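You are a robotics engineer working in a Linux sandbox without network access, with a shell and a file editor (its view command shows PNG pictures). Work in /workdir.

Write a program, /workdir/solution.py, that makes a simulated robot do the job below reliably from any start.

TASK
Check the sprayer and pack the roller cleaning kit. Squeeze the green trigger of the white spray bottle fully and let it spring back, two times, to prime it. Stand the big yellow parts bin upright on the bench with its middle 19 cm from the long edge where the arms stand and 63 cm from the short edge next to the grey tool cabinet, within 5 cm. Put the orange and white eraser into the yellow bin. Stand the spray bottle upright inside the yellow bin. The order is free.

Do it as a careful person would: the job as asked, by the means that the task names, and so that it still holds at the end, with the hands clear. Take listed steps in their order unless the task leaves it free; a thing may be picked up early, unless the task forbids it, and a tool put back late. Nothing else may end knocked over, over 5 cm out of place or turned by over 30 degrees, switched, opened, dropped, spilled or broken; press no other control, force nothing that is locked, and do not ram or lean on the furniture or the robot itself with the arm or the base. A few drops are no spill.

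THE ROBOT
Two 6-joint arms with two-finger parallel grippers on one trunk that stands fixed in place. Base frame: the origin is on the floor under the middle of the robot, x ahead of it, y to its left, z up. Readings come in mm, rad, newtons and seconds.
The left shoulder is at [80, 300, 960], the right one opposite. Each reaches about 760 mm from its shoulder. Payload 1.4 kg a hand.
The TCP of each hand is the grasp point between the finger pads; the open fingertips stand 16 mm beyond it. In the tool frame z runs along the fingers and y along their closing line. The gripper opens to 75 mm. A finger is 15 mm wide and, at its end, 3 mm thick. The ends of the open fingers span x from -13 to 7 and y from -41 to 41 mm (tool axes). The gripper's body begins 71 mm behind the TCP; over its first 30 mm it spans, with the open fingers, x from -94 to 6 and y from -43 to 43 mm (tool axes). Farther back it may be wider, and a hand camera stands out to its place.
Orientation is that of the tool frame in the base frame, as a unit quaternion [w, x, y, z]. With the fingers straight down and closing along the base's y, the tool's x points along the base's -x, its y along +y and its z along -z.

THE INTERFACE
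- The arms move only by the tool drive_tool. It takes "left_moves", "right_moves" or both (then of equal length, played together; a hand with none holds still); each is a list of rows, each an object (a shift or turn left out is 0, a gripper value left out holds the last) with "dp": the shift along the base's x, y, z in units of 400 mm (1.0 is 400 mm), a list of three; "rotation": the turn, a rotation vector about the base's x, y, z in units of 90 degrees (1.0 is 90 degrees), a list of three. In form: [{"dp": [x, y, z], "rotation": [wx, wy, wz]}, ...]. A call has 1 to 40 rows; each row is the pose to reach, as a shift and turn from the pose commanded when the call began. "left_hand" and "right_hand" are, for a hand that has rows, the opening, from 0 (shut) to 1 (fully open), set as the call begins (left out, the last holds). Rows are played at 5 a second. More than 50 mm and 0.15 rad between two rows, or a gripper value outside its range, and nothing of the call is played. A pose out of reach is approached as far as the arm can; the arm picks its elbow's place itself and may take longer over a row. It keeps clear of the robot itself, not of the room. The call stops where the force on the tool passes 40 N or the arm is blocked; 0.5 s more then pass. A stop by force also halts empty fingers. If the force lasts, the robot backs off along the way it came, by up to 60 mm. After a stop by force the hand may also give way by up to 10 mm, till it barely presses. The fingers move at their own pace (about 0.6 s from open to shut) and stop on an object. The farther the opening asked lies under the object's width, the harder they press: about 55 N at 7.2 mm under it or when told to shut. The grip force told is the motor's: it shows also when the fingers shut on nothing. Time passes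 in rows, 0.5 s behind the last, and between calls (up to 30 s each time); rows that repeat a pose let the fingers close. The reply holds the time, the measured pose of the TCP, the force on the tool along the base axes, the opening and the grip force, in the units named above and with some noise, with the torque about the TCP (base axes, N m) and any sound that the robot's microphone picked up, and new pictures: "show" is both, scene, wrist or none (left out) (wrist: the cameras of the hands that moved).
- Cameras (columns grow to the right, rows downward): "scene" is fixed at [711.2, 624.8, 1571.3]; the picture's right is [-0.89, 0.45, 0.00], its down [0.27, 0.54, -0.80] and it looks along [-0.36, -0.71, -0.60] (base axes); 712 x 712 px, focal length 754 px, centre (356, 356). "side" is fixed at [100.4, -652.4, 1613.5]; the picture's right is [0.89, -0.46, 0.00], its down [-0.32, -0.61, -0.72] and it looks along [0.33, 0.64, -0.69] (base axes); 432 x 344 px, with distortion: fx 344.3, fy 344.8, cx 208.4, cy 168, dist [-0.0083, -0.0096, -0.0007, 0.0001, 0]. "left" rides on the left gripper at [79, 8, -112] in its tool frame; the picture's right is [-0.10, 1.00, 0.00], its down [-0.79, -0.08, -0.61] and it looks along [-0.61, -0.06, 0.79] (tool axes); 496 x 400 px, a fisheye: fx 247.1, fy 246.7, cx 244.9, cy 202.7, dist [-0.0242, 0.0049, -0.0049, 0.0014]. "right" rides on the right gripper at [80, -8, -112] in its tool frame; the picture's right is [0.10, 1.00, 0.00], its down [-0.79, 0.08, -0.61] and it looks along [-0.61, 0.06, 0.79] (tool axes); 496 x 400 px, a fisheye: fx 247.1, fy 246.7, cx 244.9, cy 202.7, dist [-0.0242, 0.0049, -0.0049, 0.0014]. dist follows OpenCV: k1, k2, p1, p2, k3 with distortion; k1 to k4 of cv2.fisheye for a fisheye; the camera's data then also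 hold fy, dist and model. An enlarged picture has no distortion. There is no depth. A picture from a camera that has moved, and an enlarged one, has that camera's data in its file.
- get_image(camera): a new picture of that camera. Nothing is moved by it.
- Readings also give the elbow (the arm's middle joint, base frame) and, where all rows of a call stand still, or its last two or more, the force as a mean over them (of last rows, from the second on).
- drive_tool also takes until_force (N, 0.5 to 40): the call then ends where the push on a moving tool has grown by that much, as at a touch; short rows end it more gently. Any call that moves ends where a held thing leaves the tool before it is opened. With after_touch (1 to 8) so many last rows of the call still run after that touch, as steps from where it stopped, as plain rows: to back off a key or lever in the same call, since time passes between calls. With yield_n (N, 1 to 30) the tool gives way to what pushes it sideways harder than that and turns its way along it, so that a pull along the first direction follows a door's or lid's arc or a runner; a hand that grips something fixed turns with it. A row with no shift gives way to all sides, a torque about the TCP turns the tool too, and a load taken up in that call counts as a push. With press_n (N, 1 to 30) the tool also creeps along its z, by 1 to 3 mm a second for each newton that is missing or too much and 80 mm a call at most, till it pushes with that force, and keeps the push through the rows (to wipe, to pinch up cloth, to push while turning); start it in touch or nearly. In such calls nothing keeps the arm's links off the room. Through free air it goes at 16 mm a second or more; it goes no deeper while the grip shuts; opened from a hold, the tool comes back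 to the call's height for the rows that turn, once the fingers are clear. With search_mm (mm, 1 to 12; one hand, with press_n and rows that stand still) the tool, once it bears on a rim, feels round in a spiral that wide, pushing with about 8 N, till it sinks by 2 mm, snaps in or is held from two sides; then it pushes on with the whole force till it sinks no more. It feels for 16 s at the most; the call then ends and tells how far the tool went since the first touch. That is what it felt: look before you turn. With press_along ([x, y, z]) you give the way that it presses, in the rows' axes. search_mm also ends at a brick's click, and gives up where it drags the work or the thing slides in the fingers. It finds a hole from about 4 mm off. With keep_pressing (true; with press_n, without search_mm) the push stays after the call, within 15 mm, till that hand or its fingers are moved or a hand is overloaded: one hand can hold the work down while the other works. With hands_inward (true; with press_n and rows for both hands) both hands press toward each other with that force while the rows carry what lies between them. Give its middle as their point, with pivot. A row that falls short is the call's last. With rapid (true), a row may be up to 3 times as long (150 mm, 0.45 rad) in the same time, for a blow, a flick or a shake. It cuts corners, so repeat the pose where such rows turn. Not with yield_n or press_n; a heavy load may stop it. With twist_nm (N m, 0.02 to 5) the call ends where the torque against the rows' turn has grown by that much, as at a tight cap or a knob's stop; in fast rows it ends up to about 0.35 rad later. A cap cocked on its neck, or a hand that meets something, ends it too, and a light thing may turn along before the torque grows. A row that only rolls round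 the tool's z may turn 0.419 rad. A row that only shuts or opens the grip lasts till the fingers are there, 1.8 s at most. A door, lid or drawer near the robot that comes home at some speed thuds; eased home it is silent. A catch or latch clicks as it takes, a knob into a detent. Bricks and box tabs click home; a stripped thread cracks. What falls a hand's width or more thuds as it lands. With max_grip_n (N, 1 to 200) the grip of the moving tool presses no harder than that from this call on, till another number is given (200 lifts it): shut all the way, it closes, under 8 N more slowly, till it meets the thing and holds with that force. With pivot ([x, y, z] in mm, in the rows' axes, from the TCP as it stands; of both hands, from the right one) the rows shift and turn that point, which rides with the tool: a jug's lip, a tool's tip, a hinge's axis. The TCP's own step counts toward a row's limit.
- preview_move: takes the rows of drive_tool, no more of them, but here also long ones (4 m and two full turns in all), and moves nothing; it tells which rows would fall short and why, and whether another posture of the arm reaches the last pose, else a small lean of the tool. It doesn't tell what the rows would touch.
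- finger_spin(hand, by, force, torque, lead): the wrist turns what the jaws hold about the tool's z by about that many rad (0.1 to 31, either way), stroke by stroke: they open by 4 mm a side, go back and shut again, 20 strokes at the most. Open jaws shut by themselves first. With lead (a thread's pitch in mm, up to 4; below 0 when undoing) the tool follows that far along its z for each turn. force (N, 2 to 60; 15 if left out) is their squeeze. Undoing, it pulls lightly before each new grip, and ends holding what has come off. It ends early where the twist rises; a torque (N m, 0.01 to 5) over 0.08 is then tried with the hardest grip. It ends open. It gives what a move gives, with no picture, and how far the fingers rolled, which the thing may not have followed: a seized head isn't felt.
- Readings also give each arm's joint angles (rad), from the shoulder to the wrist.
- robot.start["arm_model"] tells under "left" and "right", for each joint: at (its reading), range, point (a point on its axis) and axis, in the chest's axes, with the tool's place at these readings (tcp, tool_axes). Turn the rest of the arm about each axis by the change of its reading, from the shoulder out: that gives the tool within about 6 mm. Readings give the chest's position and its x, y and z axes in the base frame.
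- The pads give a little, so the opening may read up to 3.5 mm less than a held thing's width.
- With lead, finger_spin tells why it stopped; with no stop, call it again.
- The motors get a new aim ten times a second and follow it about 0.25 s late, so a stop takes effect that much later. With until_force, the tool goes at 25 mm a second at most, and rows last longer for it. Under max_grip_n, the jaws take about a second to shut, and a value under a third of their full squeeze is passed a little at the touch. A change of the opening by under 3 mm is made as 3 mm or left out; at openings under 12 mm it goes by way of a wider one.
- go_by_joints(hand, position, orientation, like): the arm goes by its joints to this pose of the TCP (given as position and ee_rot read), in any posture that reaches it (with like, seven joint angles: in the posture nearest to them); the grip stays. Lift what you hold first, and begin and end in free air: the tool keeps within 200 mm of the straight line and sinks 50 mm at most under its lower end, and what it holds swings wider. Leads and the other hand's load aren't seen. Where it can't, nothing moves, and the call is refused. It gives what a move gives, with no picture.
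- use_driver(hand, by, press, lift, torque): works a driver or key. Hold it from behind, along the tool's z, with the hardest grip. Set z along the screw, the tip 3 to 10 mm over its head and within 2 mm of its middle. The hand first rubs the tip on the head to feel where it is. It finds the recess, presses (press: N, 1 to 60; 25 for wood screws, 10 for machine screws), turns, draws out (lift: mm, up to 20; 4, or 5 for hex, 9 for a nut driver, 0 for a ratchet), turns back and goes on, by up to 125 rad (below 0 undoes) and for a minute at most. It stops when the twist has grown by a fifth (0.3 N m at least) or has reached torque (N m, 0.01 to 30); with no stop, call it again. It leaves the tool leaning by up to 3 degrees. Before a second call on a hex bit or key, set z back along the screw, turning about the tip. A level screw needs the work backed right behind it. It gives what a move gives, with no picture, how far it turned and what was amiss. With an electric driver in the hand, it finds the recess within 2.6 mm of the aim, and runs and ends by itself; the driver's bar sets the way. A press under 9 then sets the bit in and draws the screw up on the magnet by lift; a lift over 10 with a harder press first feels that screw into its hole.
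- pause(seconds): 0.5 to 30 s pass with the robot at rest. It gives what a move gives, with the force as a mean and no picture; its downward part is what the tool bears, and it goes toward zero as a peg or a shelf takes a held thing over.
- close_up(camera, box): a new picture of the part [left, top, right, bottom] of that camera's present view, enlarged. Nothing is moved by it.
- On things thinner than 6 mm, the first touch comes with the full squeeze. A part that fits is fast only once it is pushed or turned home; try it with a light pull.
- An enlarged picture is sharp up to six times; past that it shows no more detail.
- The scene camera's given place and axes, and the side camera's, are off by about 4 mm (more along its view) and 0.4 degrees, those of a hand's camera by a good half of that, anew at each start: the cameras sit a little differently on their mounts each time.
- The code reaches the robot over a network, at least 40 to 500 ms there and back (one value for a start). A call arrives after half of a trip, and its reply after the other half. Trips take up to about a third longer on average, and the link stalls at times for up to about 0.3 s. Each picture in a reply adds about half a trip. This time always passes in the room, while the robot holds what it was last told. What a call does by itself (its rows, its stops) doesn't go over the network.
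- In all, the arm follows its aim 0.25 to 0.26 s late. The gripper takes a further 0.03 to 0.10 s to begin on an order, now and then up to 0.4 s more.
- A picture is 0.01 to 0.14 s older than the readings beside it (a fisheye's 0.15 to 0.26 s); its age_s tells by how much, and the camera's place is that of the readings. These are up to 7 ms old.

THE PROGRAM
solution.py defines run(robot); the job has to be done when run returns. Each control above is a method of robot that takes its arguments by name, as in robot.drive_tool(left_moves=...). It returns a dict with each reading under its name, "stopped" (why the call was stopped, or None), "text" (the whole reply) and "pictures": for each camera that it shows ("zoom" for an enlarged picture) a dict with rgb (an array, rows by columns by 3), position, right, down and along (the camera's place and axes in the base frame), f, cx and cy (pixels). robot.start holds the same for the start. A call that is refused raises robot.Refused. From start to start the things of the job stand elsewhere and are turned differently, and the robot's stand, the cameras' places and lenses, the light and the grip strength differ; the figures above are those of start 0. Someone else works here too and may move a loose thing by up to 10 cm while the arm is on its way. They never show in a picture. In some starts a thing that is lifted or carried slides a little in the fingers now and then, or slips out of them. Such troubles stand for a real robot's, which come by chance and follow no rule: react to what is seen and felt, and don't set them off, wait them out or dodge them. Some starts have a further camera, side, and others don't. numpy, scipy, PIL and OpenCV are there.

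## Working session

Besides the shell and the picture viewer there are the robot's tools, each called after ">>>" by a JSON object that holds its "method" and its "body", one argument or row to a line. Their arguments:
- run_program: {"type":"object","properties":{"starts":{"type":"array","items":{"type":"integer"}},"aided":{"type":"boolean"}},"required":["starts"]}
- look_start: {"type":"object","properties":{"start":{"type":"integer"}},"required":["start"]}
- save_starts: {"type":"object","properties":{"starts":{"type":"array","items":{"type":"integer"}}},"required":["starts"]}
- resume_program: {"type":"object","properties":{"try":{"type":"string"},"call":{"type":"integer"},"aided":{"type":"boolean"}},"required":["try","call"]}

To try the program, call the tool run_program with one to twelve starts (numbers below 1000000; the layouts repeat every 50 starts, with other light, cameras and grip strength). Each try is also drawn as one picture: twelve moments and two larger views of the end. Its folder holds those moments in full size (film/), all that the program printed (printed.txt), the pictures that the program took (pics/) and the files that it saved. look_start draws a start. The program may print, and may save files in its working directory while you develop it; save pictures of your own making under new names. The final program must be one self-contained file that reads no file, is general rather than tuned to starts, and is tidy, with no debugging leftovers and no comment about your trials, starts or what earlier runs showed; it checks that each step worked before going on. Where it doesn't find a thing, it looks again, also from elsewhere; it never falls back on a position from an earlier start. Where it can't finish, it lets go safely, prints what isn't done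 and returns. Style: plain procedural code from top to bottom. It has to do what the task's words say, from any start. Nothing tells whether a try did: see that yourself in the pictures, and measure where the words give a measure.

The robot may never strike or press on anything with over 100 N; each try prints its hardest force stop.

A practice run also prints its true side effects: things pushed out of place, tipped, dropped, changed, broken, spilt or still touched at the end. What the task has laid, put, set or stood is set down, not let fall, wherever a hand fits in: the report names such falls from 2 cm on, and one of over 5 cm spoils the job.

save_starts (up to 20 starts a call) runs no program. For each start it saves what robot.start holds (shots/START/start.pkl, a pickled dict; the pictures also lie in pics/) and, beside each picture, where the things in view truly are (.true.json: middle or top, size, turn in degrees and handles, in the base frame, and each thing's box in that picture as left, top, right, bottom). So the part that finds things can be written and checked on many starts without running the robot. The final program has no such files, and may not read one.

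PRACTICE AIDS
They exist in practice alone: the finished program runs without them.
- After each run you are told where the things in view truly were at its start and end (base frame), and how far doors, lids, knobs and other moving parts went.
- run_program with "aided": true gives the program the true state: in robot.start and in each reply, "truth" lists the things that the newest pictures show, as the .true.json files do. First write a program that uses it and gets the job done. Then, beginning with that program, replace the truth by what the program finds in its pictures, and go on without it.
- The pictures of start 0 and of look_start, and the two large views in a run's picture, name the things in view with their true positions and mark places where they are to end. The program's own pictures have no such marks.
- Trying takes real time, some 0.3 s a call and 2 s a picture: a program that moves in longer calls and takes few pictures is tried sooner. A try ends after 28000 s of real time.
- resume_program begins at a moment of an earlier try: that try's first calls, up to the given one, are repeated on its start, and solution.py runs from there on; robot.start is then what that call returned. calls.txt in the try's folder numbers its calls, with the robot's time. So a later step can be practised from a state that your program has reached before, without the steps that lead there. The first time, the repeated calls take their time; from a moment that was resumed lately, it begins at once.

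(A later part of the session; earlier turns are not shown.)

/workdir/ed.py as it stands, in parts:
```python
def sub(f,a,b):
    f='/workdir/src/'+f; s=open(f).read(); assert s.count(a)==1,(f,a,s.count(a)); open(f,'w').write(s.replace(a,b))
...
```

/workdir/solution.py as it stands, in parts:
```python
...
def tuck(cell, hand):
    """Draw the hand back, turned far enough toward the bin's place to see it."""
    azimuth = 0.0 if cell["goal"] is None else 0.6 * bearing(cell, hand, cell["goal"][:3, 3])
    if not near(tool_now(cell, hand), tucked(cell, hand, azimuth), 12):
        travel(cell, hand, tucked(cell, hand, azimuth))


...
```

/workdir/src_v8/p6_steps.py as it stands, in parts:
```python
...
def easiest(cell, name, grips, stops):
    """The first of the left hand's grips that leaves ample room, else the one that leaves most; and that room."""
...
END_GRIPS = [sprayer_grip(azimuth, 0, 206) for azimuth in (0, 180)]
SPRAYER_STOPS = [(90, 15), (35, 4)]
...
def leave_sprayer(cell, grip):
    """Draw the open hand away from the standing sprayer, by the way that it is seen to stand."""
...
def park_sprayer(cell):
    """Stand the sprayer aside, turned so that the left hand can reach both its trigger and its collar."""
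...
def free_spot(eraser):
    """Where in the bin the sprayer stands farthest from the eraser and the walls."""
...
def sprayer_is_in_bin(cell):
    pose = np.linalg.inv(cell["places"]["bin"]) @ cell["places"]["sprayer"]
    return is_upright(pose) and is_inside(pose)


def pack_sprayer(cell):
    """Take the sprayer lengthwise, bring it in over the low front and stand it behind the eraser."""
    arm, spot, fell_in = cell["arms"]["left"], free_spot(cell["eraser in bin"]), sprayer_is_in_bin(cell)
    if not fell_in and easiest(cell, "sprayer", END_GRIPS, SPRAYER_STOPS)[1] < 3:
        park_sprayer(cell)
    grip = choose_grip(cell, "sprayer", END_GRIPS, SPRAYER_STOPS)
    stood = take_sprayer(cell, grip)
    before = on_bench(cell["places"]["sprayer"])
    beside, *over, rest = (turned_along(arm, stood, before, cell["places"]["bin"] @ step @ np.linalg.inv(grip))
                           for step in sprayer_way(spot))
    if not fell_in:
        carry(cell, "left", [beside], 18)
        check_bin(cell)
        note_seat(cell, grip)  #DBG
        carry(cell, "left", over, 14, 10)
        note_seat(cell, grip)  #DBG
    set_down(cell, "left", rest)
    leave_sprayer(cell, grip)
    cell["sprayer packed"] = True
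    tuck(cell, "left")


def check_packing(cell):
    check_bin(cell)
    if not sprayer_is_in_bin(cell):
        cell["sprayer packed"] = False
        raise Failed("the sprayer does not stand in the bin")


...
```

>>> {"method": "run_program", "body": {
  "starts": [1043,1046,1020,1040,1003,1011,1017,1025,1031,1037]
}}

```text
start 1043: the program ran to its end; ended at 350 s after 207 calls; force stops 0; side effects: none; picture: runs/034_start1043/film.png
truly, at the start (base frame, mm): cleaner spray trigger middle [614.0, 247.0, 1085.0], turned to -0.0 degrees (shut 0.0, open 20.0); parts bin middle [597.0, -242.0, 922.0], turned 88.0 degrees; workbench front strip top [610.0, 150.0, 860.0], turned -90.0 degrees; eraser middle [539.0, 292.0, 866.0], turned -60.0 degrees; cleaner spray middle [630.0, 280.0, 995.0], turned 65.0 degrees; light test card middle [785.0, 480.0, 860.0], its own corners [[758.0, 523.0, 860.0], [764.0, 433.0, 860.0], [812.0, 437.0, 860.0], [806.0, 527.0, 860.0]], 100% lying open
truly, at the end (base frame, mm): cleaner spray trigger middle [667.0, -86.0, 1089.0], turned to -0.0 degrees (shut 0.0, open 20.0); parts bin middle [662.0, -82.0, 923.0], turned -112.0 degrees; workbench front strip top [610.0, 150.0, 860.0], turned -90.0 degrees; eraser middle [613.0, -64.0, 870.0], turned -111.0 degrees; cleaner spray middle [700.0, -102.0, 999.0], turned -26.0 degrees
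truly, parts that move: cleaner spray trigger turns from 0 (shut) to 20 (open) degrees: -0 at the start, -0 to 20 on the way, -0 at the end; yellow disc left wing turns from 0 (shut) to 50 (open) degrees: -0 at the start, -0 to -0 on the way, -0 at the end; yellow disc left tip turns from 0 (shut) to 50 (open) degrees: -0 at the start, -0 to -0 on the way, -0 at the end; yellow disc right tip turns from 0 (shut) to 50 (open) degrees: -0 at the start, -0 to -0 on the way, -0 at the end; yellow disc right wing turns from 0 (shut) to 50 (open) degrees: -0 at the start, -0 to -0 on the way, -0 at the end; left anvil wheel turns from 0 (shut) to 360 (open) degrees: -0 at the start, -0 to -0 on the way, -0 at the end; plain shaft turns from 0 (shut) to 360 (open) degrees: -0 at the start, -0 to -0 on the way, -0 at the end; grooved roller turns from 0 (shut) to 360 (open) degrees: -0 at the start, -0 to -0 on the way, -0 at the end
Trouble: the eraser is not where it was seen.
Done: the sprayer is primed and stands, with the eraser, in the bin at its place.

start 1046: the program ran to its end; ended at 266 s after 130 calls; force stops 0; side effects: none; picture: runs/034_start1046/film.png
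truly, at the start (base frame, mm): cleaner spray trigger middle [531.0, 197.0, 1085.0], turned to -0.0 degrees (shut 0.0, open 20.0); parts bin middle [453.0, -301.0, 922.0], turned 179.0 degrees; workbench front strip top [410.0, 150.0, 860.0], turned -90.0 degrees; eraser middle [305.0, 158.0, 866.0], turned -4.0 degrees; cleaner spray middle [533.0, 234.0, 995.0], turned 87.0 degrees; small hex key middle [591.0, -231.0, 861.0], turned -75.0 degrees; blue disc right wing middle [595.0, -201.0, 861.0], turned to -0.0 degrees (shut 0.0, open 50.0); yellow disc left tip middle [580.0, -434.0, 861.0], turned to -0.0 degrees (shut 0.0, open 50.0); yellow disc left wing middle [576.0, -459.0, 861.0], turned to -0.0 degrees (shut 0.0, open 50.0); blue disc right tip middle [619.0, -210.0, 861.0], turned to -0.0 degrees (shut 0.0, open 50.0); yellow disc right tip middle [605.0, -425.0, 861.0], turned to -0.0 degrees (shut 0.0, open 50.0); blue scoring disc middle [601.0, -168.0, 861.0], turned -50.0 degrees; tommy bar middle [645.0, -320.0, 863.0], turned 8.0 degrees; blue disc left tip middle [639.0, -194.0, 861.0], turned to -0.0 degrees (shut 0.0, open 50.0); yellow disc right wing middle [624.0, -441.0, 861.0], turned to -0.0 degrees (shut 0.0, open 50.0); yellow scoring disc middle [607.0, -470.0, 861.0], turned 110.0 degrees
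truly, at the end (base frame, mm): cleaner spray trigger middle [525.0, -130.0, 1089.0], turned to -0.0 degrees (shut 0.0, open 20.0); parts bin middle [480.0, -70.0, 922.0], turned -137.0 degrees; workbench front strip top [410.0, 150.0, 860.0], turned -90.0 degrees; eraser middle [438.0, -25.0, 870.0], turned -47.0 degrees; cleaner spray middle [500.0, -103.0, 999.0], turned 132.0 degrees; small hex key middle [591.0, -231.0, 861.0], turned -75.0 degrees; blue disc right wing middle [595.0, -201.0, 861.0], turned to -0.0 degrees (shut 0.0, open 50.0); blue scoring disc middle [601.0, -168.0, 861.0], turned -50.0 degrees; blue disc right tip middle [619.0, -210.0, 861.0], turned to -0.0 degrees (shut 0.0, open 50.0); blue disc left wing middle [635.0, -169.0, 861.0], turned to -0.0 degrees (shut 0.0, open 50.0); blue disc left tip middle [639.0, -194.0, 861.0], turned to -0.0 degrees (shut 0.0, open 50.0); yellow disc left tip middle [580.0, -434.0, 861.0], turned to -0.0 degrees (shut 0.0, open 50.0); yellow disc left wing middle [576.0, -459.0, 861.0], turned to -0.0 degrees (shut 0.0, open 50.0); tommy bar middle [645.0, -320.0, 863.0], turned 8.0 degrees; yellow disc right tip middle [605.0, -425.0, 861.0], turned to -0.0 degrees (shut 0.0, open 50.0); yellow disc right wing middle [624.0, -441.0, 861.0], turned to -0.0 degrees (shut 0.0, open 50.0)
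truly, parts that move: cleaner spray trigger turns from 0 (shut) to 20 (open) degrees: -0 at the start, -0 to 20 on the way, -0 at the end; blue disc right wing turns from 0 (shut) to 50 (open) degrees: -0 at the start, -0 to -0 on the way, -0 at the end; yellow disc left tip turns from 0 (shut) to 50 (open) degrees: -0 at the start, -0 to -0 on the way, -0 at the end; yellow disc left wing turns from 0 (shut) to 50 (open) degrees: -0 at the start, -0 to -0 on the way, -0 at the end; blue disc right tip turns from 0 (shut) to 50 (open) degrees: -0 at the start, -0 to -0 on the way, -0 at the end; yellow disc right tip turns from 0 (shut) to 50 (open) degrees: -0 at the start, -0 to -0 on the way, -0 at the end; blue disc left tip turns from 0 (shut) to 50 (open) degrees: -0 at the start, -0 to -0 on the way, -0 at the end; yellow disc right wing turns from 0 (shut) to 50 (open) degrees: -0 at the start, -0 to -0 on the way, -0 at the end
Done: the sprayer is primed and stands, with the eraser, in the bin at its place.

start 1020: the program ran to its end; ended at 402 s after 222 calls; force stops 0; side effects: none; picture: runs/034_start1020/film.png
truly, at the start (base frame, mm): cleaner spray trigger middle [552.0, 281.0, 1085.0], turned to -0.0 degrees (shut 0.0, open 20.0); parts bin middle [576.0, -207.0, 922.0], turned 88.0 degrees; workbench front strip top [610.0, 250.0, 860.0], turned -90.0 degrees; eraser middle [627.0, 194.0, 866.0], turned -24.0 degrees; cleaner spray middle [588.0, 281.0, 995.0], turned 0.0 degrees
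truly, at the end (base frame, mm): cleaner spray trigger middle [673.0, 14.0, 1089.0], turned to -0.0 degrees (shut 0.0, open 20.0); parts bin middle [669.0, 26.0, 922.0], turned -100.0 degrees; workbench front strip top [610.0, 250.0, 860.0], turned -90.0 degrees; eraser middle [607.0, 37.0, 870.0], turned -11.0 degrees; cleaner spray middle [708.0, 4.0, 999.0], turned -15.0 degrees
truly, parts that move: cleaner spray trigger turns from 0 (shut) to 20 (open) degrees: -0 at the start, -0 to 20 on the way, -0 at the end; yellow disc left wing turns from 0 (shut) to 50 (open) degrees: -0 at the start, -0 to -0 on the way, -0 at the end; yellow disc left tip turns from 0 (shut) to 50 (open) degrees: -0 at the start, -0 to -0 on the way, -0 at the end; yellow disc right tip turns from 0 (shut) to 50 (open) degrees: -0 at the start, -0 to -0 on the way, -0 at the end; yellow disc right wing turns from 0 (shut) to 50 (open) degrees: -0 at the start, -0 to -0 on the way, -0 at the end; plain shaft turns from 0 (shut) to 360 (open) degrees: -0 at the start, -0 to -0 on the way, -0 at the end; grooved roller turns from 0 (shut) to 360 (open) degrees: -0 at the start, -0 to -0 on the way, -0 at the end; roller sleeve slides from 0 (shut) to 55 (open) mm: 0 at the start, 0 to 0 on the way, 0 at the end
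Done: the sprayer is primed and stands, with the eraser, in the bin at its place.

start 1040: the program ran to its end; ended at 357 s after 201 calls; force stops 0; side effects: none; picture: runs/034_start1040/film.png
truly, at the start (base frame, mm): cleaner spray trigger middle [687.0, 216.0, 1085.0], turned to -0.0 degrees (shut 0.0, open 20.0); parts bin middle [577.0, -252.0, 922.0], turned 93.0 degrees; workbench front strip top [610.0, 250.0, 860.0], turned -90.0 degrees; eraser middle [534.0, 293.0, 866.0], turned 3.0 degrees; cleaner spray middle [657.0, 237.0, 995.0], turned 146.0 degrees
truly, at the end (base frame, mm): cleaner spray trigger middle [713.0, -12.0, 1089.0], turned to -0.0 degrees (shut 0.0, open 20.0); parts bin middle [645.0, 29.0, 922.0], turned -101.0 degrees; workbench front strip top [610.0, 250.0, 860.0], turned -90.0 degrees; eraser middle [583.0, 40.0, 870.0], turned -11.0 degrees; cleaner spray middle [677.0, -5.0, 999.0], turned 169.0 degrees
truly, parts that move: cleaner spray trigger turns from 0 (shut) to 20 (open) degrees: -0 at the start, -0 to 20 on the way, -0 at the end; yellow disc left wing turns from 0 (shut) to 50 (open) degrees: -0 at the start, -0 to -0 on the way, -0 at the end; yellow disc left tip turns from 0 (shut) to 50 (open) degrees: -0 at the start, -0 to -0 on the way, -0 at the end; plain shaft turns from 0 (shut) to 360 (open) degrees: -0 at the start, -0 to -0 on the way, -0 at the end; grooved roller turns from 0 (shut) to 360 (open) degrees: -0 at the start, -0 to -0 on the way, -0 at the end; roller sleeve slides from 0 (shut) to 55 (open) mm: 0 at the start, 0 to 0 on the way, 0 at the end; left anvil wheel turns from 0 (shut) to 360 (open) degrees: -0 at the start, -0 to -0 on the way,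 -0 at the end; right anvil wheel turns from 0 (shut) to 360 (open) degrees: -0 at the start, -0 to -0 on the way, -0 at the end
Done: the sprayer is primed and stands, with the eraser, in the bin at its place.

start 1003: the program ran to its end; ended at 255 s after 148 calls; force stops 0; side effects: none; picture: runs/034_start1003/film.png
truly, at the start (base frame, mm): cleaner spray trigger middle [621.0, 268.0, 1085.0], turned to -0.0 degrees (shut 0.0, open 20.0); parts bin middle [532.0, -249.0, 922.0], turned -89.0 degrees; workbench front strip top [510.0, 150.0, 860.0], turned -90.0 degrees; eraser middle [447.0, 109.0, 866.0], turned 149.0 degrees; cleaner spray middle [631.0, 304.0, 995.0], turned 74.0 degrees; light test card middle [685.0, 480.0, 860.0], its own corners [[658.0, 523.0, 860.0], [664.0, 433.0, 860.0], [712.0, 437.0, 860.0], [706.0, 527.0, 860.0]], 100% lying open; small hex key middle [691.0, -231.0, 861.0], turned -75.0 degrees; yellow disc left tip middle [680.0, -434.0, 861.0], turned to -0.0 degrees (shut 0.0, open 50.0); blue disc right wing middle [695.0, -201.0, 861.0], turned to -0.0 degrees (shut 0.0, open 50.0); yellow disc left wing middle [676.0, -459.0, 861.0], turned to -0.0 degrees (shut 0.0, open 50.0); medium test card middle [685.0, 590.0, 860.0], its own corners [[666.0, 637.0, 860.0], [656.0, 548.0, 860.0], [704.0, 543.0, 860.0], [714.0, 632.0, 860.0]], 100% lying open; blue scoring disc middle [701.0, -168.0, 861.0], turned -50.0 degrees; yellow disc right tip middle [705.0, -425.0, 861.0], turned to -0.0 degrees (shut 0.0, open 50.0); blue disc right tip middle [719.0, -210.0, 861.0], turned to -0.0 degrees (shut 0.0, open 50.0); yellow scoring disc middle [707.0, -470.0, 861.0], turned 110.0 degrees; tommy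 bar middle [745.0, -320.0, 863.0], turned 8.0 degrees
truly, at the end (base frame, mm): cleaner spray trigger middle [575.0, -73.0, 1089.0], turned to -0.0 degrees (shut 0.0, open 20.0); parts bin middle [572.0, -63.0, 922.0], turned -125.0 degrees; workbench front strip top [510.0, 150.0, 860.0], turned -90.0 degrees; eraser middle [520.0, -31.0, 870.0], turned 145.0 degrees; cleaner spray middle [605.0, -94.0, 999.0], turned -35.0 degrees
truly, parts that move: cleaner spray trigger turns from 0 (shut) to 20 (open) degrees: -0 at the start, -0 to 20 on the way, -0 at the end; yellow disc left tip turns from 0 (shut) to 50 (open) degrees: -0 at the start, -0 to -0 on the way, -0 at the end; blue disc right wing turns from 0 (shut) to 50 (open) degrees: -0 at the start, -0 to -0 on the way, -0 at the end; yellow disc left wing turns from 0 (shut) to 50 (open) degrees: -0 at the start, -0 to -0 on the way, -0 at the end; yellow disc right tip turns from 0 (shut) to 50 (open) degrees: -0 at the start, -0 to -0 on the way, -0 at the end; blue disc right tip turns from 0 (shut) to 50 (open) degrees: -0 at the start, -0 to -0 on the way, -0 at the end; yellow disc right wing turns from 0 (shut) to 50 (open) degrees: -0 at the start, -0 to -0 on the way, -0 at the end; blue disc left tip turns from 0 (shut) to 50 (open) degrees: -0 at the start, -0 to -0 on the way, -0 at the end
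Done: the sprayer is primed and stands, with the eraser, in the bin at its place.

start 1011: the program ran to its end; ended at 274 s after 161 calls; force stops 0; side effects: none; picture: runs/034_start1011/film.png
truly, at the start (base frame, mm): cleaner spray trigger middle [585.0, 149.0, 1085.0], turned to -0.0 degrees (shut 0.0, open 20.0); parts bin middle [517.0, -347.0, 922.0], turned -1.0 degrees; workbench front strip top [510.0, 150.0, 860.0], turned -90.0 degrees; eraser middle [418.0, 209.0, 866.0], turned -78.0 degrees; cleaner spray middle [622.0, 154.0, 995.0], turned 8.0 degrees; light test card middle [685.0, 480.0, 860.0], its own corners [[658.0, 523.0, 860.0], [664.0, 433.0, 860.0], [712.0, 437.0, 860.0], [706.0, 527.0, 860.0]], 100% lying open; small hex key middle [691.0, -231.0, 861.0], turned -75.0 degrees; yellow disc left tip middle [680.0, -434.0, 861.0], turned to -0.0 degrees (shut 0.0, open 50.0); blue disc right wing middle [695.0, -201.0, 861.0], turned to -0.0 degrees (shut 0.0, open 50.0); yellow disc left wing middle [676.0, -459.0, 861.0], turned to -0.0 degrees (shut 0.0, open 50.0); medium test card middle [685.0, 590.0, 860.0], its own corners [[666.0, 637.0, 860.0], [656.0, 548.0, 860.0], [704.0, 543.0, 860.0], [714.0, 632.0, 860.0]], 100% lying open; blue scoring disc middle [701.0, -168.0, 861.0], turned -50.0 degrees; yellow disc right tip middle [705.0, -425.0, 861.0], turned to -0.0 degrees (shut 0.0, open 50.0); blue disc right tip middle [719.0, -210.0, 861.0], turned to -0.0 degrees (shut 0.0, open 50.0); yellow scoring disc middle [707.0, -470.0, 861.0], turned 110.0 degrees; tommy bar middle [745.0, -320.0, 863.0], turned 8.0 degrees
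truly, at the end (base frame, mm): cleaner spray trigger middle [586.0, -76.0, 1089.0], turned to -0.0 degrees (shut 0.0, open 20.0); parts bin middle [578.0, -75.0, 922.0], turned -125.0 degrees; workbench front strip top [510.0, 150.0, 860.0], turned -90.0 degrees; eraser middle [530.0, -39.0, 870.0], turned -35.0 degrees; cleaner spray middle [615.0, -98.0, 999.0], turned -37.0 degrees; small hex key middle [691.0, -231.0, 861.0], turned -75.0 degrees
truly, parts that move: cleaner spray trigger turns from 0 (shut) to 20 (open) degrees: -0 at the start, -0 to 20 on the way, -0 at the end; yellow disc left tip turns from 0 (shut) to 50 (open) degrees: -0 at the start, -0 to -0 on the way, -0 at the end; blue disc right wing turns from 0 (shut) to 50 (open) degrees: -0 at the start, -0 to -0 on the way, -0 at the end; yellow disc left wing turns from 0 (shut) to 50 (open) degrees: -0 at the start, -0 to -0 on the way, -0 at the end; yellow disc right tip turns from 0 (shut) to 50 (open) degrees: -0 at the start, -0 to -0 on the way, -0 at the end; blue disc right tip turns from 0 (shut) to 50 (open) degrees: -0 at the start, -0 to -0 on the way, -0 at the end; yellow disc right wing turns from 0 (shut) to 50 (open) degrees: -0 at the start, -0 to -0 on the way, -0 at the end; blue disc left tip turns from 0 (shut) to 50 (open) degrees: -0 at the start, -0 to -0 on the way, -0 at the end
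Done: the sprayer is primed and stands, with the eraser, in the bin at its place.

start 1017: the program ran to its end; ended at 227 s after 144 calls; force stops 0; side effects: none; picture: runs/034_start1017/film.png
truly, at the start (base frame, mm): cleaner spray trigger middle [524.0, 309.0, 1085.0], turned to -0.0 degrees (shut 0.0, open 20.0); parts bin middle [533.0, -318.0, 922.0], turned 179.0 degrees; workbench front strip top [510.0, 200.0, 860.0], turned -90.0 degrees; eraser middle [526.0, 201.0, 866.0], turned -3.0 degrees; cleaner spray middle [494.0, 288.0, 995.0], turned -146.0 degrees; yellow disc left tip middle [680.0, -384.0, 861.0], turned to -0.0 degrees (shut 0.0, open 50.0); yellow disc left wing middle [676.0, -409.0, 861.0], turned to -0.0 degrees (shut 0.0, open 50.0); small hex key middle [691.0, -181.0, 861.0], turned -75.0 degrees; yellow disc right tip middle [705.0, -375.0, 861.0], turned to -0.0 degrees (shut 0.0, open 50.0); blue disc right wing middle [695.0, -151.0, 861.0], turned to -0.0 degrees (shut 0.0, open 50.0); yellow scoring disc middle [707.0, -420.0, 861.0], turned 110.0 degrees; yellow disc right wing middle [724.0, -391.0, 861.0], turned to -0.0 degrees (shut 0.0, open 50.0); blue scoring disc middle [701.0, -118.0, 861.0], turned -50.0 degrees; blue disc right tip middle [719.0, -160.0, 861.0], turned to -0.0 degrees (shut 0.0, open 50.0); tommy bar middle [745.0, -270.0, 863.0], turned 8.0 degrees; light test card middle [685.0, 530.0, 860.0], its own corners [[658.0, 573.0, 860.0], [664.0, 483.0, 860.0], [712.0, 487.0, 860.0], [706.0, 577.0, 860.0]], 100% lying open
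truly, at the end (base frame, mm): cleaner spray trigger middle [652.0, -54.0, 1089.0], turned to -0.0 degrees (shut 0.0, open 20.0); parts bin middle [576.0, -11.0, 922.0], turned -119.0 degrees; workbench front strip top [510.0, 200.0, 860.0], turned -90.0 degrees; eraser middle [522.0, 20.0, 870.0], turned -29.0 degrees; cleaner spray middle [620.0, -37.0, 999.0], turned 152.0 degrees
truly, parts that move: cleaner spray trigger turns from 0 (shut) to 20 (open) degrees: -0 at the start, -0 to 20 on the way, -0 at the end; yellow disc left tip turns from 0 (shut) to 50 (open) degrees: -0 at the start, -0 to -0 on the way, -0 at the end; yellow disc left wing turns from 0 (shut) to 50 (open) degrees: -0 at the start, -0 to -0 on the way, -0 at the end; yellow disc right tip turns from 0 (shut) to 50 (open) degrees: -0 at the start, -0 to -0 on the way, -0 at the end; blue disc right wing turns from 0 (shut) to 50 (open) degrees: -0 at the start, -0 to -0 on the way, -0 at the end; yellow disc right wing turns from 0 (shut) to 50 (open) degrees: -0 at the start, -0 to -0 on the way, -0 at the end; blue disc right tip turns from 0 (shut) to 50 (open) degrees: -0 at the start, -0 to -0 on the way, -0 at the end; plain shaft turns from 0 (shut) to 360 (open) degrees: -0 at the start, -0 to -0 on the way, -0 at the end
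Done: the sprayer is primed and stands, with the eraser, in the bin at its place.

start 1025: the program ran to its end; ended at 308 s after 162 calls; force stops 0; side effects: none; picture: runs/034_start1025/film.png
truly, at the start (base frame, mm): cleaner spray trigger middle [460.0, 258.0, 1085.0], turned to -0.0 degrees (shut 0.0, open 20.0); parts bin middle [440.0, -283.0, 922.0], turned -1.0 degrees; workbench front strip top [460.0, 200.0, 860.0], turned -90.0 degrees; eraser middle [505.0, 189.0, 866.0], turned 152.0 degrees; cleaner spray middle [480.0, 289.0, 995.0], turned 57.0 degrees; yellow disc left tip middle [630.0, -384.0, 861.0], turned to -0.0 degrees (shut 0.0, open 50.0); yellow disc left wing middle [626.0, -409.0, 861.0], turned to -0.0 degrees (shut 0.0, open 50.0); small hex key middle [641.0, -181.0, 861.0], turned -75.0 degrees; yellow disc right tip middle [655.0, -375.0, 861.0], turned to -0.0 degrees (shut 0.0, open 50.0); yellow scoring disc middle [657.0, -420.0, 861.0], turned 110.0 degrees; blue disc right wing middle [645.0, -151.0, 861.0], turned to -0.0 degrees (shut 0.0, open 50.0); yellow disc right wing middle [674.0, -391.0, 861.0], turned to -0.0 degrees (shut 0.0, open 50.0); tommy bar middle [695.0, -270.0, 863.0], turned 8.0 degrees; blue disc right tip middle [669.0, -160.0, 861.0], turned to -0.0 degrees (shut 0.0, open 50.0); blue scoring disc middle [651.0, -118.0, 861.0], turned -50.0 degrees; blue disc left tip middle [689.0, -144.0, 861.0], turned to -0.0 degrees (shut 0.0, open 50.0)
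truly, at the end (base frame, mm): cleaner spray trigger middle [527.0, -46.0, 1089.0], turned to -0.0 degrees (shut 0.0, open 20.0); parts bin middle [522.0, -19.0, 922.0], turned -112.0 degrees; workbench front strip top [460.0, 200.0, 860.0], turned -90.0 degrees; eraser middle [463.0, 6.0, 870.0], turned 159.0 degrees; cleaner spray middle [562.0, -58.0, 999.0], turned -20.0 degrees; small hex key middle [641.0, -181.0, 861.0], turned -75.0 degrees; blue disc right wing middle [645.0, -151.0, 861.0], turned to -0.0 degrees (shut 0.0, open 50.0); yellow disc left tip middle [630.0, -384.0, 861.0], turned to -0.0 degrees (shut 0.0, open 50.0); blue scoring disc middle [651.0, -118.0, 861.0], turned -50.0 degrees; yellow disc left wing middle [626.0, -409.0, 861.0], turned to -0.0 degrees (shut 0.0, open 50.0); blue disc right tip middle [669.0, -160.0, 861.0], turned to -0.0 degrees (shut 0.0, open 50.0)
truly, parts that move: cleaner spray trigger turns from 0 (shut) to 20 (open) degrees: -0 at the start, -0 to 20 on the way, -0 at the end; yellow disc left tip turns from 0 (shut) to 50 (open) degrees: -0 at the start, -0 to -0 on the way, -0 at the end; yellow disc left wing turns from 0 (shut) to 50 (open) degrees: -0 at the start, -0 to -0 on the way, -0 at the end; yellow disc right tip turns from 0 (shut) to 50 (open) degrees: -0 at the start, -0 to -0 on the way, -0 at the end; blue disc right wing turns from 0 (shut) to 50 (open) degrees: -0 at the start, -0 to -0 on the way, -0 at the end; yellow disc right wing turns from 0 (shut) to 50 (open) degrees: -0 at the start, -0 to -0 on the way, -0 at the end; blue disc right tip turns from 0 (shut) to 50 (open) degrees: -0 at the start, -0 to -0 on the way, -0 at the end; blue disc left tip turns from 0 (shut) to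 50 (open) degrees: -0 at the start, -0 to -0 on the way, -0 at the end
Done: the sprayer is primed and stands, with the eraser, in the bin at its place.

start 1031: the program ran to its end; ended at 248 s after 171 calls; force stops 0; side effects: none; picture: runs/034_start1031/film.png
truly, at the start (base frame, mm): cleaner spray trigger middle [593.0, 142.0, 1085.0], turned to -0.0 degrees (shut 0.0, open 20.0); parts bin middle [480.0, -220.0, 922.0], turned -90.0 degrees; workbench front strip top [460.0, 200.0, 860.0], turned -90.0 degrees; eraser middle [468.0, 209.0, 866.0], turned 52.0 degrees; cleaner spray middle [577.0, 175.0, 995.0], turned 116.0 degrees; small hex key middle [641.0, -181.0, 861.0], turned -75.0 degrees; blue disc right wing middle [645.0, -151.0, 861.0], turned to -0.0 degrees (shut 0.0, open 50.0); blue scoring disc middle [651.0, -118.0, 861.0], turned -50.0 degrees; blue disc right tip middle [669.0, -160.0, 861.0], turned to -0.0 degrees (shut 0.0, open 50.0); yellow disc left tip middle [630.0, -384.0, 861.0], turned to -0.0 degrees (shut 0.0, open 50.0); yellow disc left wing middle [626.0, -409.0, 861.0], turned to -0.0 degrees (shut 0.0, open 50.0); yellow disc right tip middle [655.0, -375.0, 861.0], turned to -0.0 degrees (shut 0.0, open 50.0); blue disc left tip middle [689.0, -144.0, 861.0], turned to -0.0 degrees (shut 0.0, open 50.0); tommy bar middle [695.0, -270.0, 863.0], turned 8.0 degrees; blue disc left wing middle [685.0, -119.0, 861.0], turned to -0.0 degrees (shut 0.0, open 50.0); light test card middle [635.0, 530.0, 860.0], its own corners [[608.0, 573.0, 860.0], [614.0, 483.0, 860.0], [662.0, 487.0, 860.0], [656.0, 577.0, 860.0]], 100% lying open
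truly, at the end (base frame, mm): cleaner spray trigger middle [566.0, -84.0, 1089.0], turned to -0.0 degrees (shut 0.0, open 20.0); parts bin middle [517.0, -27.0, 922.0], turned -129.0 degrees; workbench front strip top [460.0, 200.0, 860.0], turned -90.0 degrees; eraser middle [472.0, 12.0, 870.0], turned -39.0 degrees; cleaner spray middle [535.0, -66.0, 999.0], turned 151.0 degrees; small hex key middle [641.0, -181.0, 861.0], turned -75.0 degrees; blue disc right wing middle [645.0, -151.0, 861.0], turned to -0.0 degrees (shut 0.0, open 50.0); blue scoring disc middle [651.0, -118.0, 861.0], turned -50.0 degrees; yellow disc left tip middle [630.0, -384.0, 861.0], turned to -0.0 degrees (shut 0.0, open 50.0); yellow disc left wing middle [626.0, -409.0, 861.0], turned to -0.0 degrees (shut 0.0, open 50.0); blue disc right tip middle [669.0, -160.0, 861.0], turned to -0.0 degrees (shut 0.0, open 50.0)
truly, parts that move: cleaner spray trigger turns from 0 (shut) to 20 (open) degrees: -0 at the start, -0 to 20 on the way, -0 at the end; blue disc right wing turns from 0 (shut) to 50 (open) degrees: -0 at the start, -0 to -0 on the way, -0 at the end; blue disc right tip turns from 0 (shut) to 50 (open) degrees: -0 at the start, -0 to -0 on the way, -0 at the end; yellow disc left tip turns from 0 (shut) to 50 (open) degrees: -0 at the start, -0 to -0 on the way, -0 at the end; yellow disc left wing turns from 0 (shut) to 50 (open) degrees: -0 at the start, -0 to -0 on the way, -0 at the end; yellow disc right tip turns from 0 (shut) to 50 (open) degrees: -0 at the start, -0 to -0 on the way, -0 at the end; blue disc left tip turns from 0 (shut) to 50 (open) degrees: -0 at the start, -0 to -0 on the way, -0 at the end; blue disc left wing turns from 0 (shut) to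 50 (open) degrees: -0 at the start, -0 to -0 on the way, -0 at the end
Trouble: the sprayer is not where it was seen.
Trouble: the sprayer is out of reach.
Trouble: the sprayer is out of reach.
Trouble: the sprayer is out of reach.
Trouble: the sprayer is out of reach.
Trouble: the sprayer is out of reach.
Trouble: the sprayer is out of reach.
Trouble: the sprayer is out of reach.
Trouble: the sprayer is out of reach.
Trouble: the sprayer is out of reach.
Not done: stand the sprayer in the bin

start 1037: the program ran to its end; ended at 316 s after 153 calls; force stops 0; side effects: none; picture: runs/034_start1037/film.png
truly, at the start (base frame, mm): cleaner spray trigger middle [525.0, 230.0, 1085.0], turned to -0.0 degrees (shut 0.0, open 20.0); parts bin middle [537.0, -293.0, 922.0], turned 93.0 degrees; workbench front strip top [510.0, 150.0, 860.0], turned -90.0 degrees; eraser middle [567.0, 133.0, 866.0], turned 16.0 degrees; cleaner spray middle [492.0, 214.0, 995.0], turned -154.0 degrees; small hex key middle [691.0, -231.0, 861.0], turned -75.0 degrees; yellow disc left tip middle [680.0, -434.0, 861.0], turned to -0.0 degrees (shut 0.0, open 50.0); blue disc right wing middle [695.0, -201.0, 861.0], turned to -0.0 degrees (shut 0.0, open 50.0); yellow disc left wing middle [676.0, -459.0, 861.0], turned to -0.0 degrees (shut 0.0, open 50.0); blue scoring disc middle [701.0, -168.0, 861.0], turned -50.0 degrees; light test card middle [685.0, 480.0, 860.0], its own corners [[658.0, 523.0, 860.0], [664.0, 433.0, 860.0], [712.0, 437.0, 860.0], [706.0, 527.0, 860.0]], 100% lying open; yellow disc right tip middle [705.0, -425.0, 861.0], turned to -0.0 degrees (shut 0.0, open 50.0); blue disc right tip middle [719.0, -210.0, 861.0], turned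 to -0.0 degrees (shut 0.0, open 50.0); yellow scoring disc middle [707.0, -470.0, 861.0], turned 110.0 degrees; tommy bar middle [745.0, -320.0, 863.0], turned 8.0 degrees; yellow disc right wing middle [724.0, -441.0, 861.0], turned to -0.0 degrees (shut 0.0, open 50.0)
truly, at the end (base frame, mm): cleaner spray trigger middle [624.0, -129.0, 1089.0], turned to -0.0 degrees (shut 0.0, open 20.0); parts bin middle [565.0, -66.0, 922.0], turned -140.0 degrees; workbench front strip top [510.0, 150.0, 860.0], turned -90.0 degrees; eraser middle [526.0, -19.0, 870.0], turned -50.0 degrees; cleaner spray middle [599.0, -102.0, 999.0], turned 134.0 degrees
truly, parts that move: cleaner spray trigger turns from 0 (shut) to 20 (open) degrees: -0 at the start, -0 to 20 on the way, -0 at the end; yellow disc left tip turns from 0 (shut) to 50 (open) degrees: -0 at the start, -0 to -0 on the way, -0 at the end; blue disc right wing turns from 0 (shut) to 50 (open) degrees: -0 at the start, -0 to -0 on the way, -0 at the end; yellow disc left wing turns from 0 (shut) to 50 (open) degrees: -0 at the start, -0 to -0 on the way, -0 at the end; yellow disc right tip turns from 0 (shut) to 50 (open) degrees: -0 at the start, -0 to -0 on the way, -0 at the end; blue disc right tip turns from 0 (shut) to 50 (open) degrees: -0 at the start, -0 to -0 on the way, -0 at the end; yellow disc right wing turns from 0 (shut) to 50 (open) degrees: -0 at the start, -0 to -0 on the way, -0 at the end; blue disc left tip turns from 0 (shut) to 50 (open) degrees: -0 at the start, -0 to -0 on the way, -0 at the end
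Done: the sprayer is primed and stands, with the eraser, in the bin at its place.
```

View /workdir/runs/034_start1031/film.png

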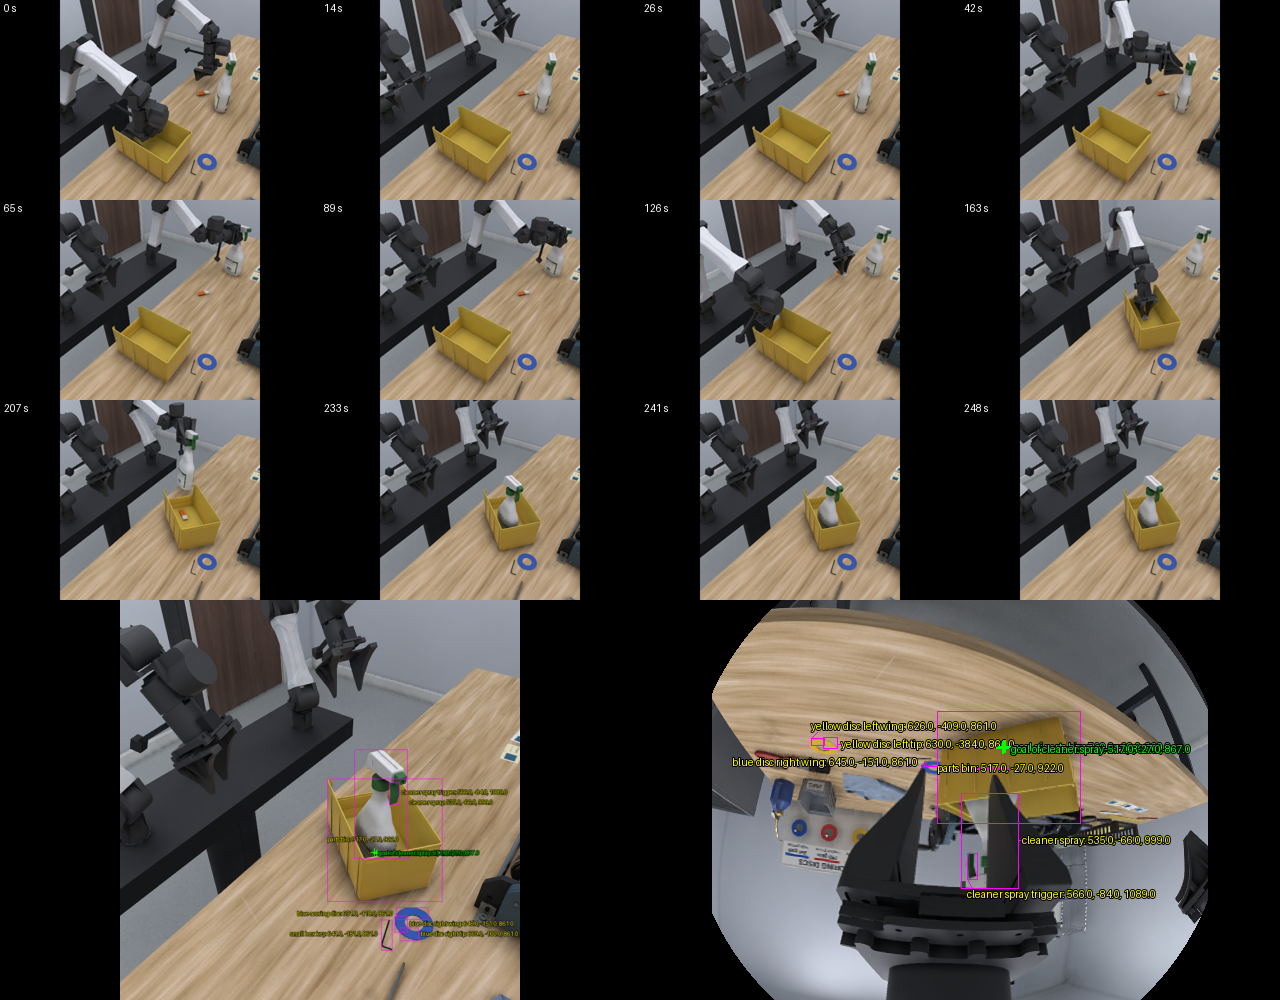

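```bash
cd /workdir && md5sum solution.py && ls runs/034_start1031/ && ls runs/034_start1031/pics | tail -50 && cut -c1-220 runs/034_start1031/calls.txt | sed -n '118,175p'
```

```text
089917e053cf32a062f57bdc406f883c  solution.py
calls.txt
film
film.png
pics
printed.txt
solution.py
176_right.json
176_right.png
177_right.json
177_right.png
178_scene.json
178_scene.png
179_zoom.json
179_zoom.png
180_right.json
180_right.png
181_right.json
181_right.png
182_scene.json
182_scene.png
183_zoom.json
183_zoom.png
184_right.json
184_right.png
185_right.json
185_right.png
186_scene.json
186_scene.png
187_zoom.json
187_zoom.png
188_right.json
188_right.png
189_right.json
189_right.png
190_scene.json
190_scene.png
191_zoom.json
191_zoom.png
192_right.json
192_right.png
193_right.json
193_right.png
194_scene.json
194_scene.png
195_zoom.json
195_zoom.png
196_right.json
196_right.png
197_right.json
197_right.png
198_scene.json
198_scene.png
199_zoom.json
199_zoom.png
200_right.json
200_right.png
118 192.2 s close_up
119 194.2 s drive_tool
120 195.2 s drive_tool
121 197.3 s drive_tool
122 199.5 s drive_tool
123 201.5 s drive_tool
124 206.6 s drive_tool
125 206.7 s get_image
126 213.2 s drive_tool
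127 214.9 s drive_tool
128 216.5 s drive_tool
129 219.2 s drive_tool
130 222.2 s drive_tool
131 223.2 s drive_tool
132 225.2 s drive_tool
133 225.4 s close_up
134 228.0 s drive_tool
135 231.2 s drive_tool
136 231.4 s get_image
137 231.6 s get_image
138 232.2 s close_up
139 232.9 s get_image
140 233.1 s get_image
141 233.3 s get_image
142 234.0 s close_up
143 234.7 s get_image
144 234.9 s get_image
145 235.1 s get_image
146 235.8 s close_up
147 236.4 s get_image
148 236.7 s get_image
149 236.8 s get_image
150 237.5 s close_up
151 238.3 s get_image
152 238.5 s get_image
153 238.7 s get_image
154 239.4 s close_up
155 240.1 s get_image
156 240.3 s get_image
157 240.5 s get_image
158 241.2 s close_up
159 241.9 s get_image
160 242.2 s get_image
161 242.4 s get_image
162 243.1 s close_up
163 243.8 s get_image
164 244.0 s get_image
165 244.2 s get_image
166 244.9 s close_up
167 245.7 s get_image
168 245.9 s get_image
169 246.1 s get_image
170 246.7 s close_up
171 247.5 s get_image
```

```bash
cd /workdir && ls runs/034_start1031/pics | grep png | sed -n '1,200p' | tr '\n' ' '; cat showfit.py | head -50; cat dev.py | head -60
```

```text
000_left.png 000_right.png 000_scene.png 000_side.png 001_scene.png 002_side.png 003_scene.png 004_zoom.png 005_side.png 006_zoom.png 009_left.png 012_right.png 014_zoom.png 017_scene.png 019_right.png 022_scene.png 024_scene.png 025_zoom.png 026_scene.png 027_zoom.png 031_zoom.png 033_zoom.png 035_zoom.png 038_zoom.png 056_zoom.png 061_zoom.png 064_zoom.png 070_zoom.png 074_zoom.png 075_zoom.png 080_zoom.png 083_zoom.png 094_right.png 111_right.png 113_right.png 114_right.png 117_left.png 119_left.png 129_left.png 130_zoom.png 131_right.png 135_zoom.png 137_zoom.png 140_zoom.png 143_zoom.png 152_right.png 161_zoom.png 165_right.png 166_scene.png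 167_zoom.png 168_right.png 169_right.png 170_scene.png 171_zoom.png 172_right.png 173_right.png 174_scene.png 175_zoom.png 176_right.png 177_right.png 178_scene.png 179_zoom.png 180_right.png 181_right.png 182_scene.png 183_zoom.png 184_right.png 185_right.png 186_scene.png 187_zoom.png 188_right.png 189_right.png 190_scene.png 191_zoom.png 192_right.png 193_right.png 194_scene.png 195_zoom.png 196_right.png 197_right.png 198_scene.png 199_zoom.png 200_right.png import sys
from dev import *
def showfits(run, idx, out, cols=3, size=420, crop=False):
    L=pickle.load(open(run+'/log.pkl','rb'))
    ims=[]
    for i in idx:
        l=L[i]; h=l['name']
        v=logview(l)
        im=v['rgb'][:,:,::-1].copy(); k=size/im.shape[1]; im=cv2.resize(im,None,fx=k,fy=k,interpolation=cv2.INTER_AREA)
        txt=f'{i} {h}'
        for name,pose,score in l['fits']:
            if pose is None: continue
            for p in outline(v,MODELS[name],pose)[1]: cv2.circle(im,tuple(int(round(((x+.5)*k-.5)*8)) for x in p),6,(255,0,255),-1,cv2.LINE_AA,3)
            txt+=' %s %.2f'%(name,score)
        cv2.putText(im,txt,(3,14),0,0.5,(0,255,255),1); ims.append(im)
    grid(ims,out,cols)
if __name__=='__main__':
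    showfits(sys.argv[1],[int(a) for a in sys.argv[4:]],'v/f.png',int(sys.argv[2]),int(sys.argv[3]))
import pickle,cv2,numpy as np,glob,json,os
for f in sorted(glob.glob('/workdir/src/p[0-9]*.py')): exec(compile(open(f).read(),f,'exec'))
def true_pose(T,name,z=860):
    t=T[name]; c=np.array([*t['centre'][:2],z])
    if name=='cleaner spray':
        y=t['yaw']+180; return make_pose(c-3*direction(y),turn(UP*y))
    return make_pose(c,turn(UP*(t['yaw']-(90 if name=='parts bin' else 0))))
def toolpose(r,h):
    q=r[h+'_ee_rot']; return make_pose(r[h+'_position'],Rotation.from_quat([q[1],q[2],q[3],q[0]]).as_matrix())
def draw(view,model,pose,k=1,crop=True,txt='',size=360):
    im=view['rgb'][:,:,::-1].copy()
    pts,pix,nrm=outline(view,model,pose)
    if crop:
        m=apply(pose,model['middle']); c=project(view,m); h=1.3*model['radius']/pixel_size(view,m)
        k=size/(2*h); A=np.array([[k,0,size/2-k*c[0]],[0,k,size/2-k*c[1]]]); im=cv2.warpAffine(im,A,(size,size),flags=cv2.INTER_CUBIC); pix=pix*k+A[:,2]
    for p in pix: cv2.circle(im,tuple(int(round(x*8)) for x in p),6,(255,0,255),-1,cv2.LINE_AA,3)
    cv2.putText(im,txt,(3,14),0,0.5,(0,255,255),1)
    return im
def grid(ims,out,cols):
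    h=max(i.shape[0] for i in ims); w=max(i.shape[1] for i in ims)
    M=np.zeros(((len(ims)+cols-1)//cols*h,cols*w,3),np.uint8)
    for k,i in enumerate(ims): M[k//cols*h:k//cols*h+i.shape[0],k%cols*w:k%cols*w+i.shape[1]]=i
    cv2.imwrite(out,M)
def shot_truth(s):
    T={}
    for f in glob.glob(f'/workdir/shots/{s}/pics/*.true.json'):
        for t in json.load(open(f))['things']: T[t['name']]=t
    return T
np.set_printoptions(precision=1,suppress=True,linewidth=200)
def note(*a): pass
_inbin=note_keep=note_seat=note_move=note_picture=note_fit=note_look=note_rest=note
def logview(l):
    h=l['name']
    if h in('left','right'):
        tool=toolpose(l['r'],h); v=make_view(l['pic'],l.get('gains',np.ones(3,np.float32)),tool,l['r'][h+'_opening']); v['position']+=tool[:3,:3]@l['mounts'][h]
        return v
    return make_view(l['pic'],l.get('gains',np.ones(3,np.float32)))
def bottle_truth(T):
    b,t=T['cleaner spray'],T['cleaner spray trigger']
    y=unit(np.array(t['axis'],float)); d=np.array(t['pivot'])-b['centre']; d-=y*(d@y)
    a=unit(d); c=np.cross(y,a)
    for s in (1,-1):
        ang=np.arctan2(33,113); z=a*np.cos(ang)+s*c*np.sin(ang); x=a*np.sin(ang)-s*c*np.cos(ang)
        if s==1 or z[2]>best[2,2]: best=np.array([x,np.cross(z,x),z]).T
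    return make_pose(np.array(b['centre'])-best@[3,0,135],best)
```

```bash
cd /workdir && cat runs/034_start1031/pics/161_zoom.json; echo; cat runs/034_start1031/pics/152_right.json; echo; python3 - <<'E'
import cv2,numpy as np
r='runs/034_start1031/pics/'
ims=[cv2.resize(cv2.imread(r+n+'.png'),(420,340)) for n in ('143_zoom','161_zoom','167_zoom')]
cv2.imwrite('v/f.png',np.hstack(ims))
E
```

```text
{"position": [466.3, 36.1, 968.8], "right": [0.6401, 0.7666, -0.0516], "down": [-0.4751, 0.4476, 0.7576], "along": [0.6039, -0.4605, 0.6506], "f": 264.0, "cx": 241.9, "cy": 253.2, "age_s": 0.228}
{"position": [164.5, -271.3, 1116.7], "right": [-0.4135, 0.9087, -0.0567], "down": [0.2443, 0.1707, 0.9545], "along": [0.8771, 0.3809, -0.2927], "f": 247.1, "cx": 244.9, "cy": 202.7, "fy": 246.7, "dist": [-0.0242, 0.0049, -0.0049, 0.0014], "model": "fisheye", "age_s": 0.256}
```

View /workdir/v/f.png

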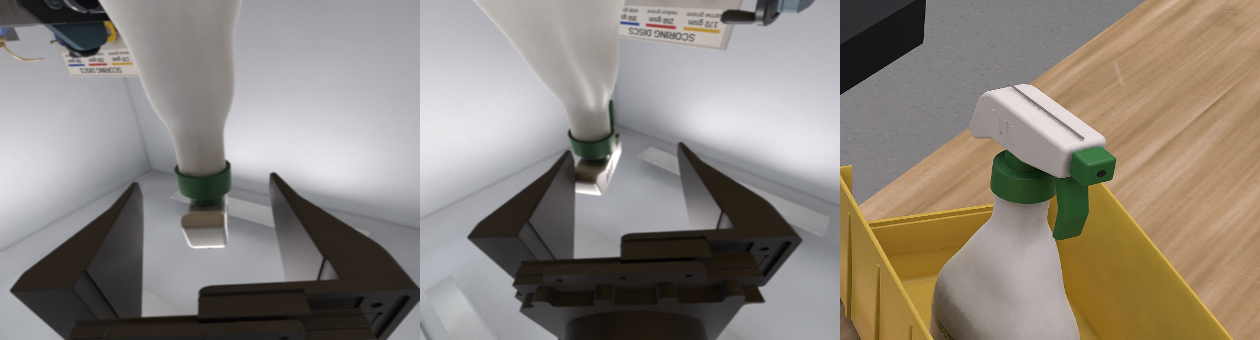

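```bash
cd /workdir && python3 - <<'E'
import re
f='src/p6_steps.py'
s=open(f).read()
i=s.index('def pack_sprayer'); j=s.index('def check_packing')
print(s[i:j])
E
cat ed.py
```

```text
def pack_sprayer(cell):
    """Take the sprayer lengthwise, bring it in over the low front and stand it behind the eraser."""
    arm, spot, fell_in = cell["arms"]["left"], free_spot(cell["eraser in bin"]), sprayer_is_in_bin(cell)
    if not fell_in and easiest(cell, "sprayer", END_GRIPS, SPRAYER_STOPS)[1] < 3:
        park_sprayer(cell)
    grip = choose_grip(cell, "sprayer", END_GRIPS, SPRAYER_STOPS)
    stood = take_sprayer(cell, grip)
    before = on_bench(cell["places"]["sprayer"])
    beside, *over, rest = (turned_along(arm, stood, before, cell["places"]["bin"] @ step @ np.linalg.inv(grip))
                           for step in sprayer_way(spot))
    if not fell_in:
        carry(cell, "left", [beside], 18)
        check_bin(cell)
        note_seat(cell, grip)  #DBG
        carry(cell, "left", over, 14, 10)
        note_seat(cell, grip)  #DBG
    set_down(cell, "left", rest)
    leave_sprayer(cell, grip)
    cell["sprayer packed"] = True
    tuck(cell, "left")



def sub(f,a,b):
    f='/workdir/src/'+f; s=open(f).read(); assert s.count(a)==1,(f,a,s.count(a)); open(f,'w').write(s.replace(a,b))
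def cut(f,a,b,new):
    f='/workdir/src/'+f; s=open(f).read(); assert s.count(a)==1,(f,a,s.count(a)); i=s.index(a); j=len(s) if b is None else s.index(b,i+1); open(f,'w').write(s[:i]+new+s[j:])
```

```bash
cd /workdir && python3 - <<'E'
from ed import *
sub('p6_steps.py','''    """Take the sprayer lengthwise, bring it in over the low front and stand it behind the eraser."""
    arm, spot, fell_in = cell["arms"]["left"], free_spot(cell["eraser in bin"]), sprayer_is_in_bin(cell)
    if not fell_in and easiest(cell, "sprayer", END_GRIPS, SPRAYER_STOPS)[1] < 3:
        park_sprayer(cell)
''','''    """Take the sprayer lengthwise, bring it in over the low front and stand it behind the eraser.

    One that has slipped into the bin on its foot is set down anew, if the hand can get at it.
    """
    arm, spot, fell_in = cell["arms"]["left"], free_spot(cell["eraser in bin"]), sprayer_is_in_bin(cell)
    room = easiest(cell, "sprayer", END_GRIPS, SPRAYER_STOPS)[1]
    if fell_in and room < 0:
        cell["sprayer packed"] = True
        return
    if not fell_in and room < 3:
        park_sprayer(cell)
''')
sub('p6_steps.py','''    leave_sprayer(cell, grip)
    cell["sprayer packed"] = True
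    tuck(cell, "left")
''','''    cell["sprayer packed"] = True
    leave_sprayer(cell, grip)
    tuck(cell, "left")
''')
E
python3 build.py && diff final_v3.py solution.py; awk 'length>120' solution.py; cp solution.py final_v4.py; rm -rf src_v9; cp -r src src_v9; md5sum solution.py
```

```text
1498c1498,1501
<     """Take the sprayer lengthwise, bring it in over the low front and stand it behind the eraser."""
---
>     """Take the sprayer lengthwise, bring it in over the low front and stand it behind the eraser.
> 
>     One that has slipped into the bin on its foot is set down anew, if the hand can get at it.
>     """
1500c1503,1507
<     if not fell_in and easiest(cell, "sprayer", END_GRIPS, SPRAYER_STOPS)[1] < 3:
---
>     room = easiest(cell, "sprayer", END_GRIPS, SPRAYER_STOPS)[1]
>     if fell_in and room < 0:
>         cell["sprayer packed"] = True
>         return
>     if not fell_in and room < 3:
1512d1518
<     leave_sprayer(cell, grip)
1513a1520
>     leave_sprayer(cell, grip)
036affc02b76d9d75a75985659f77360  solution.py
```

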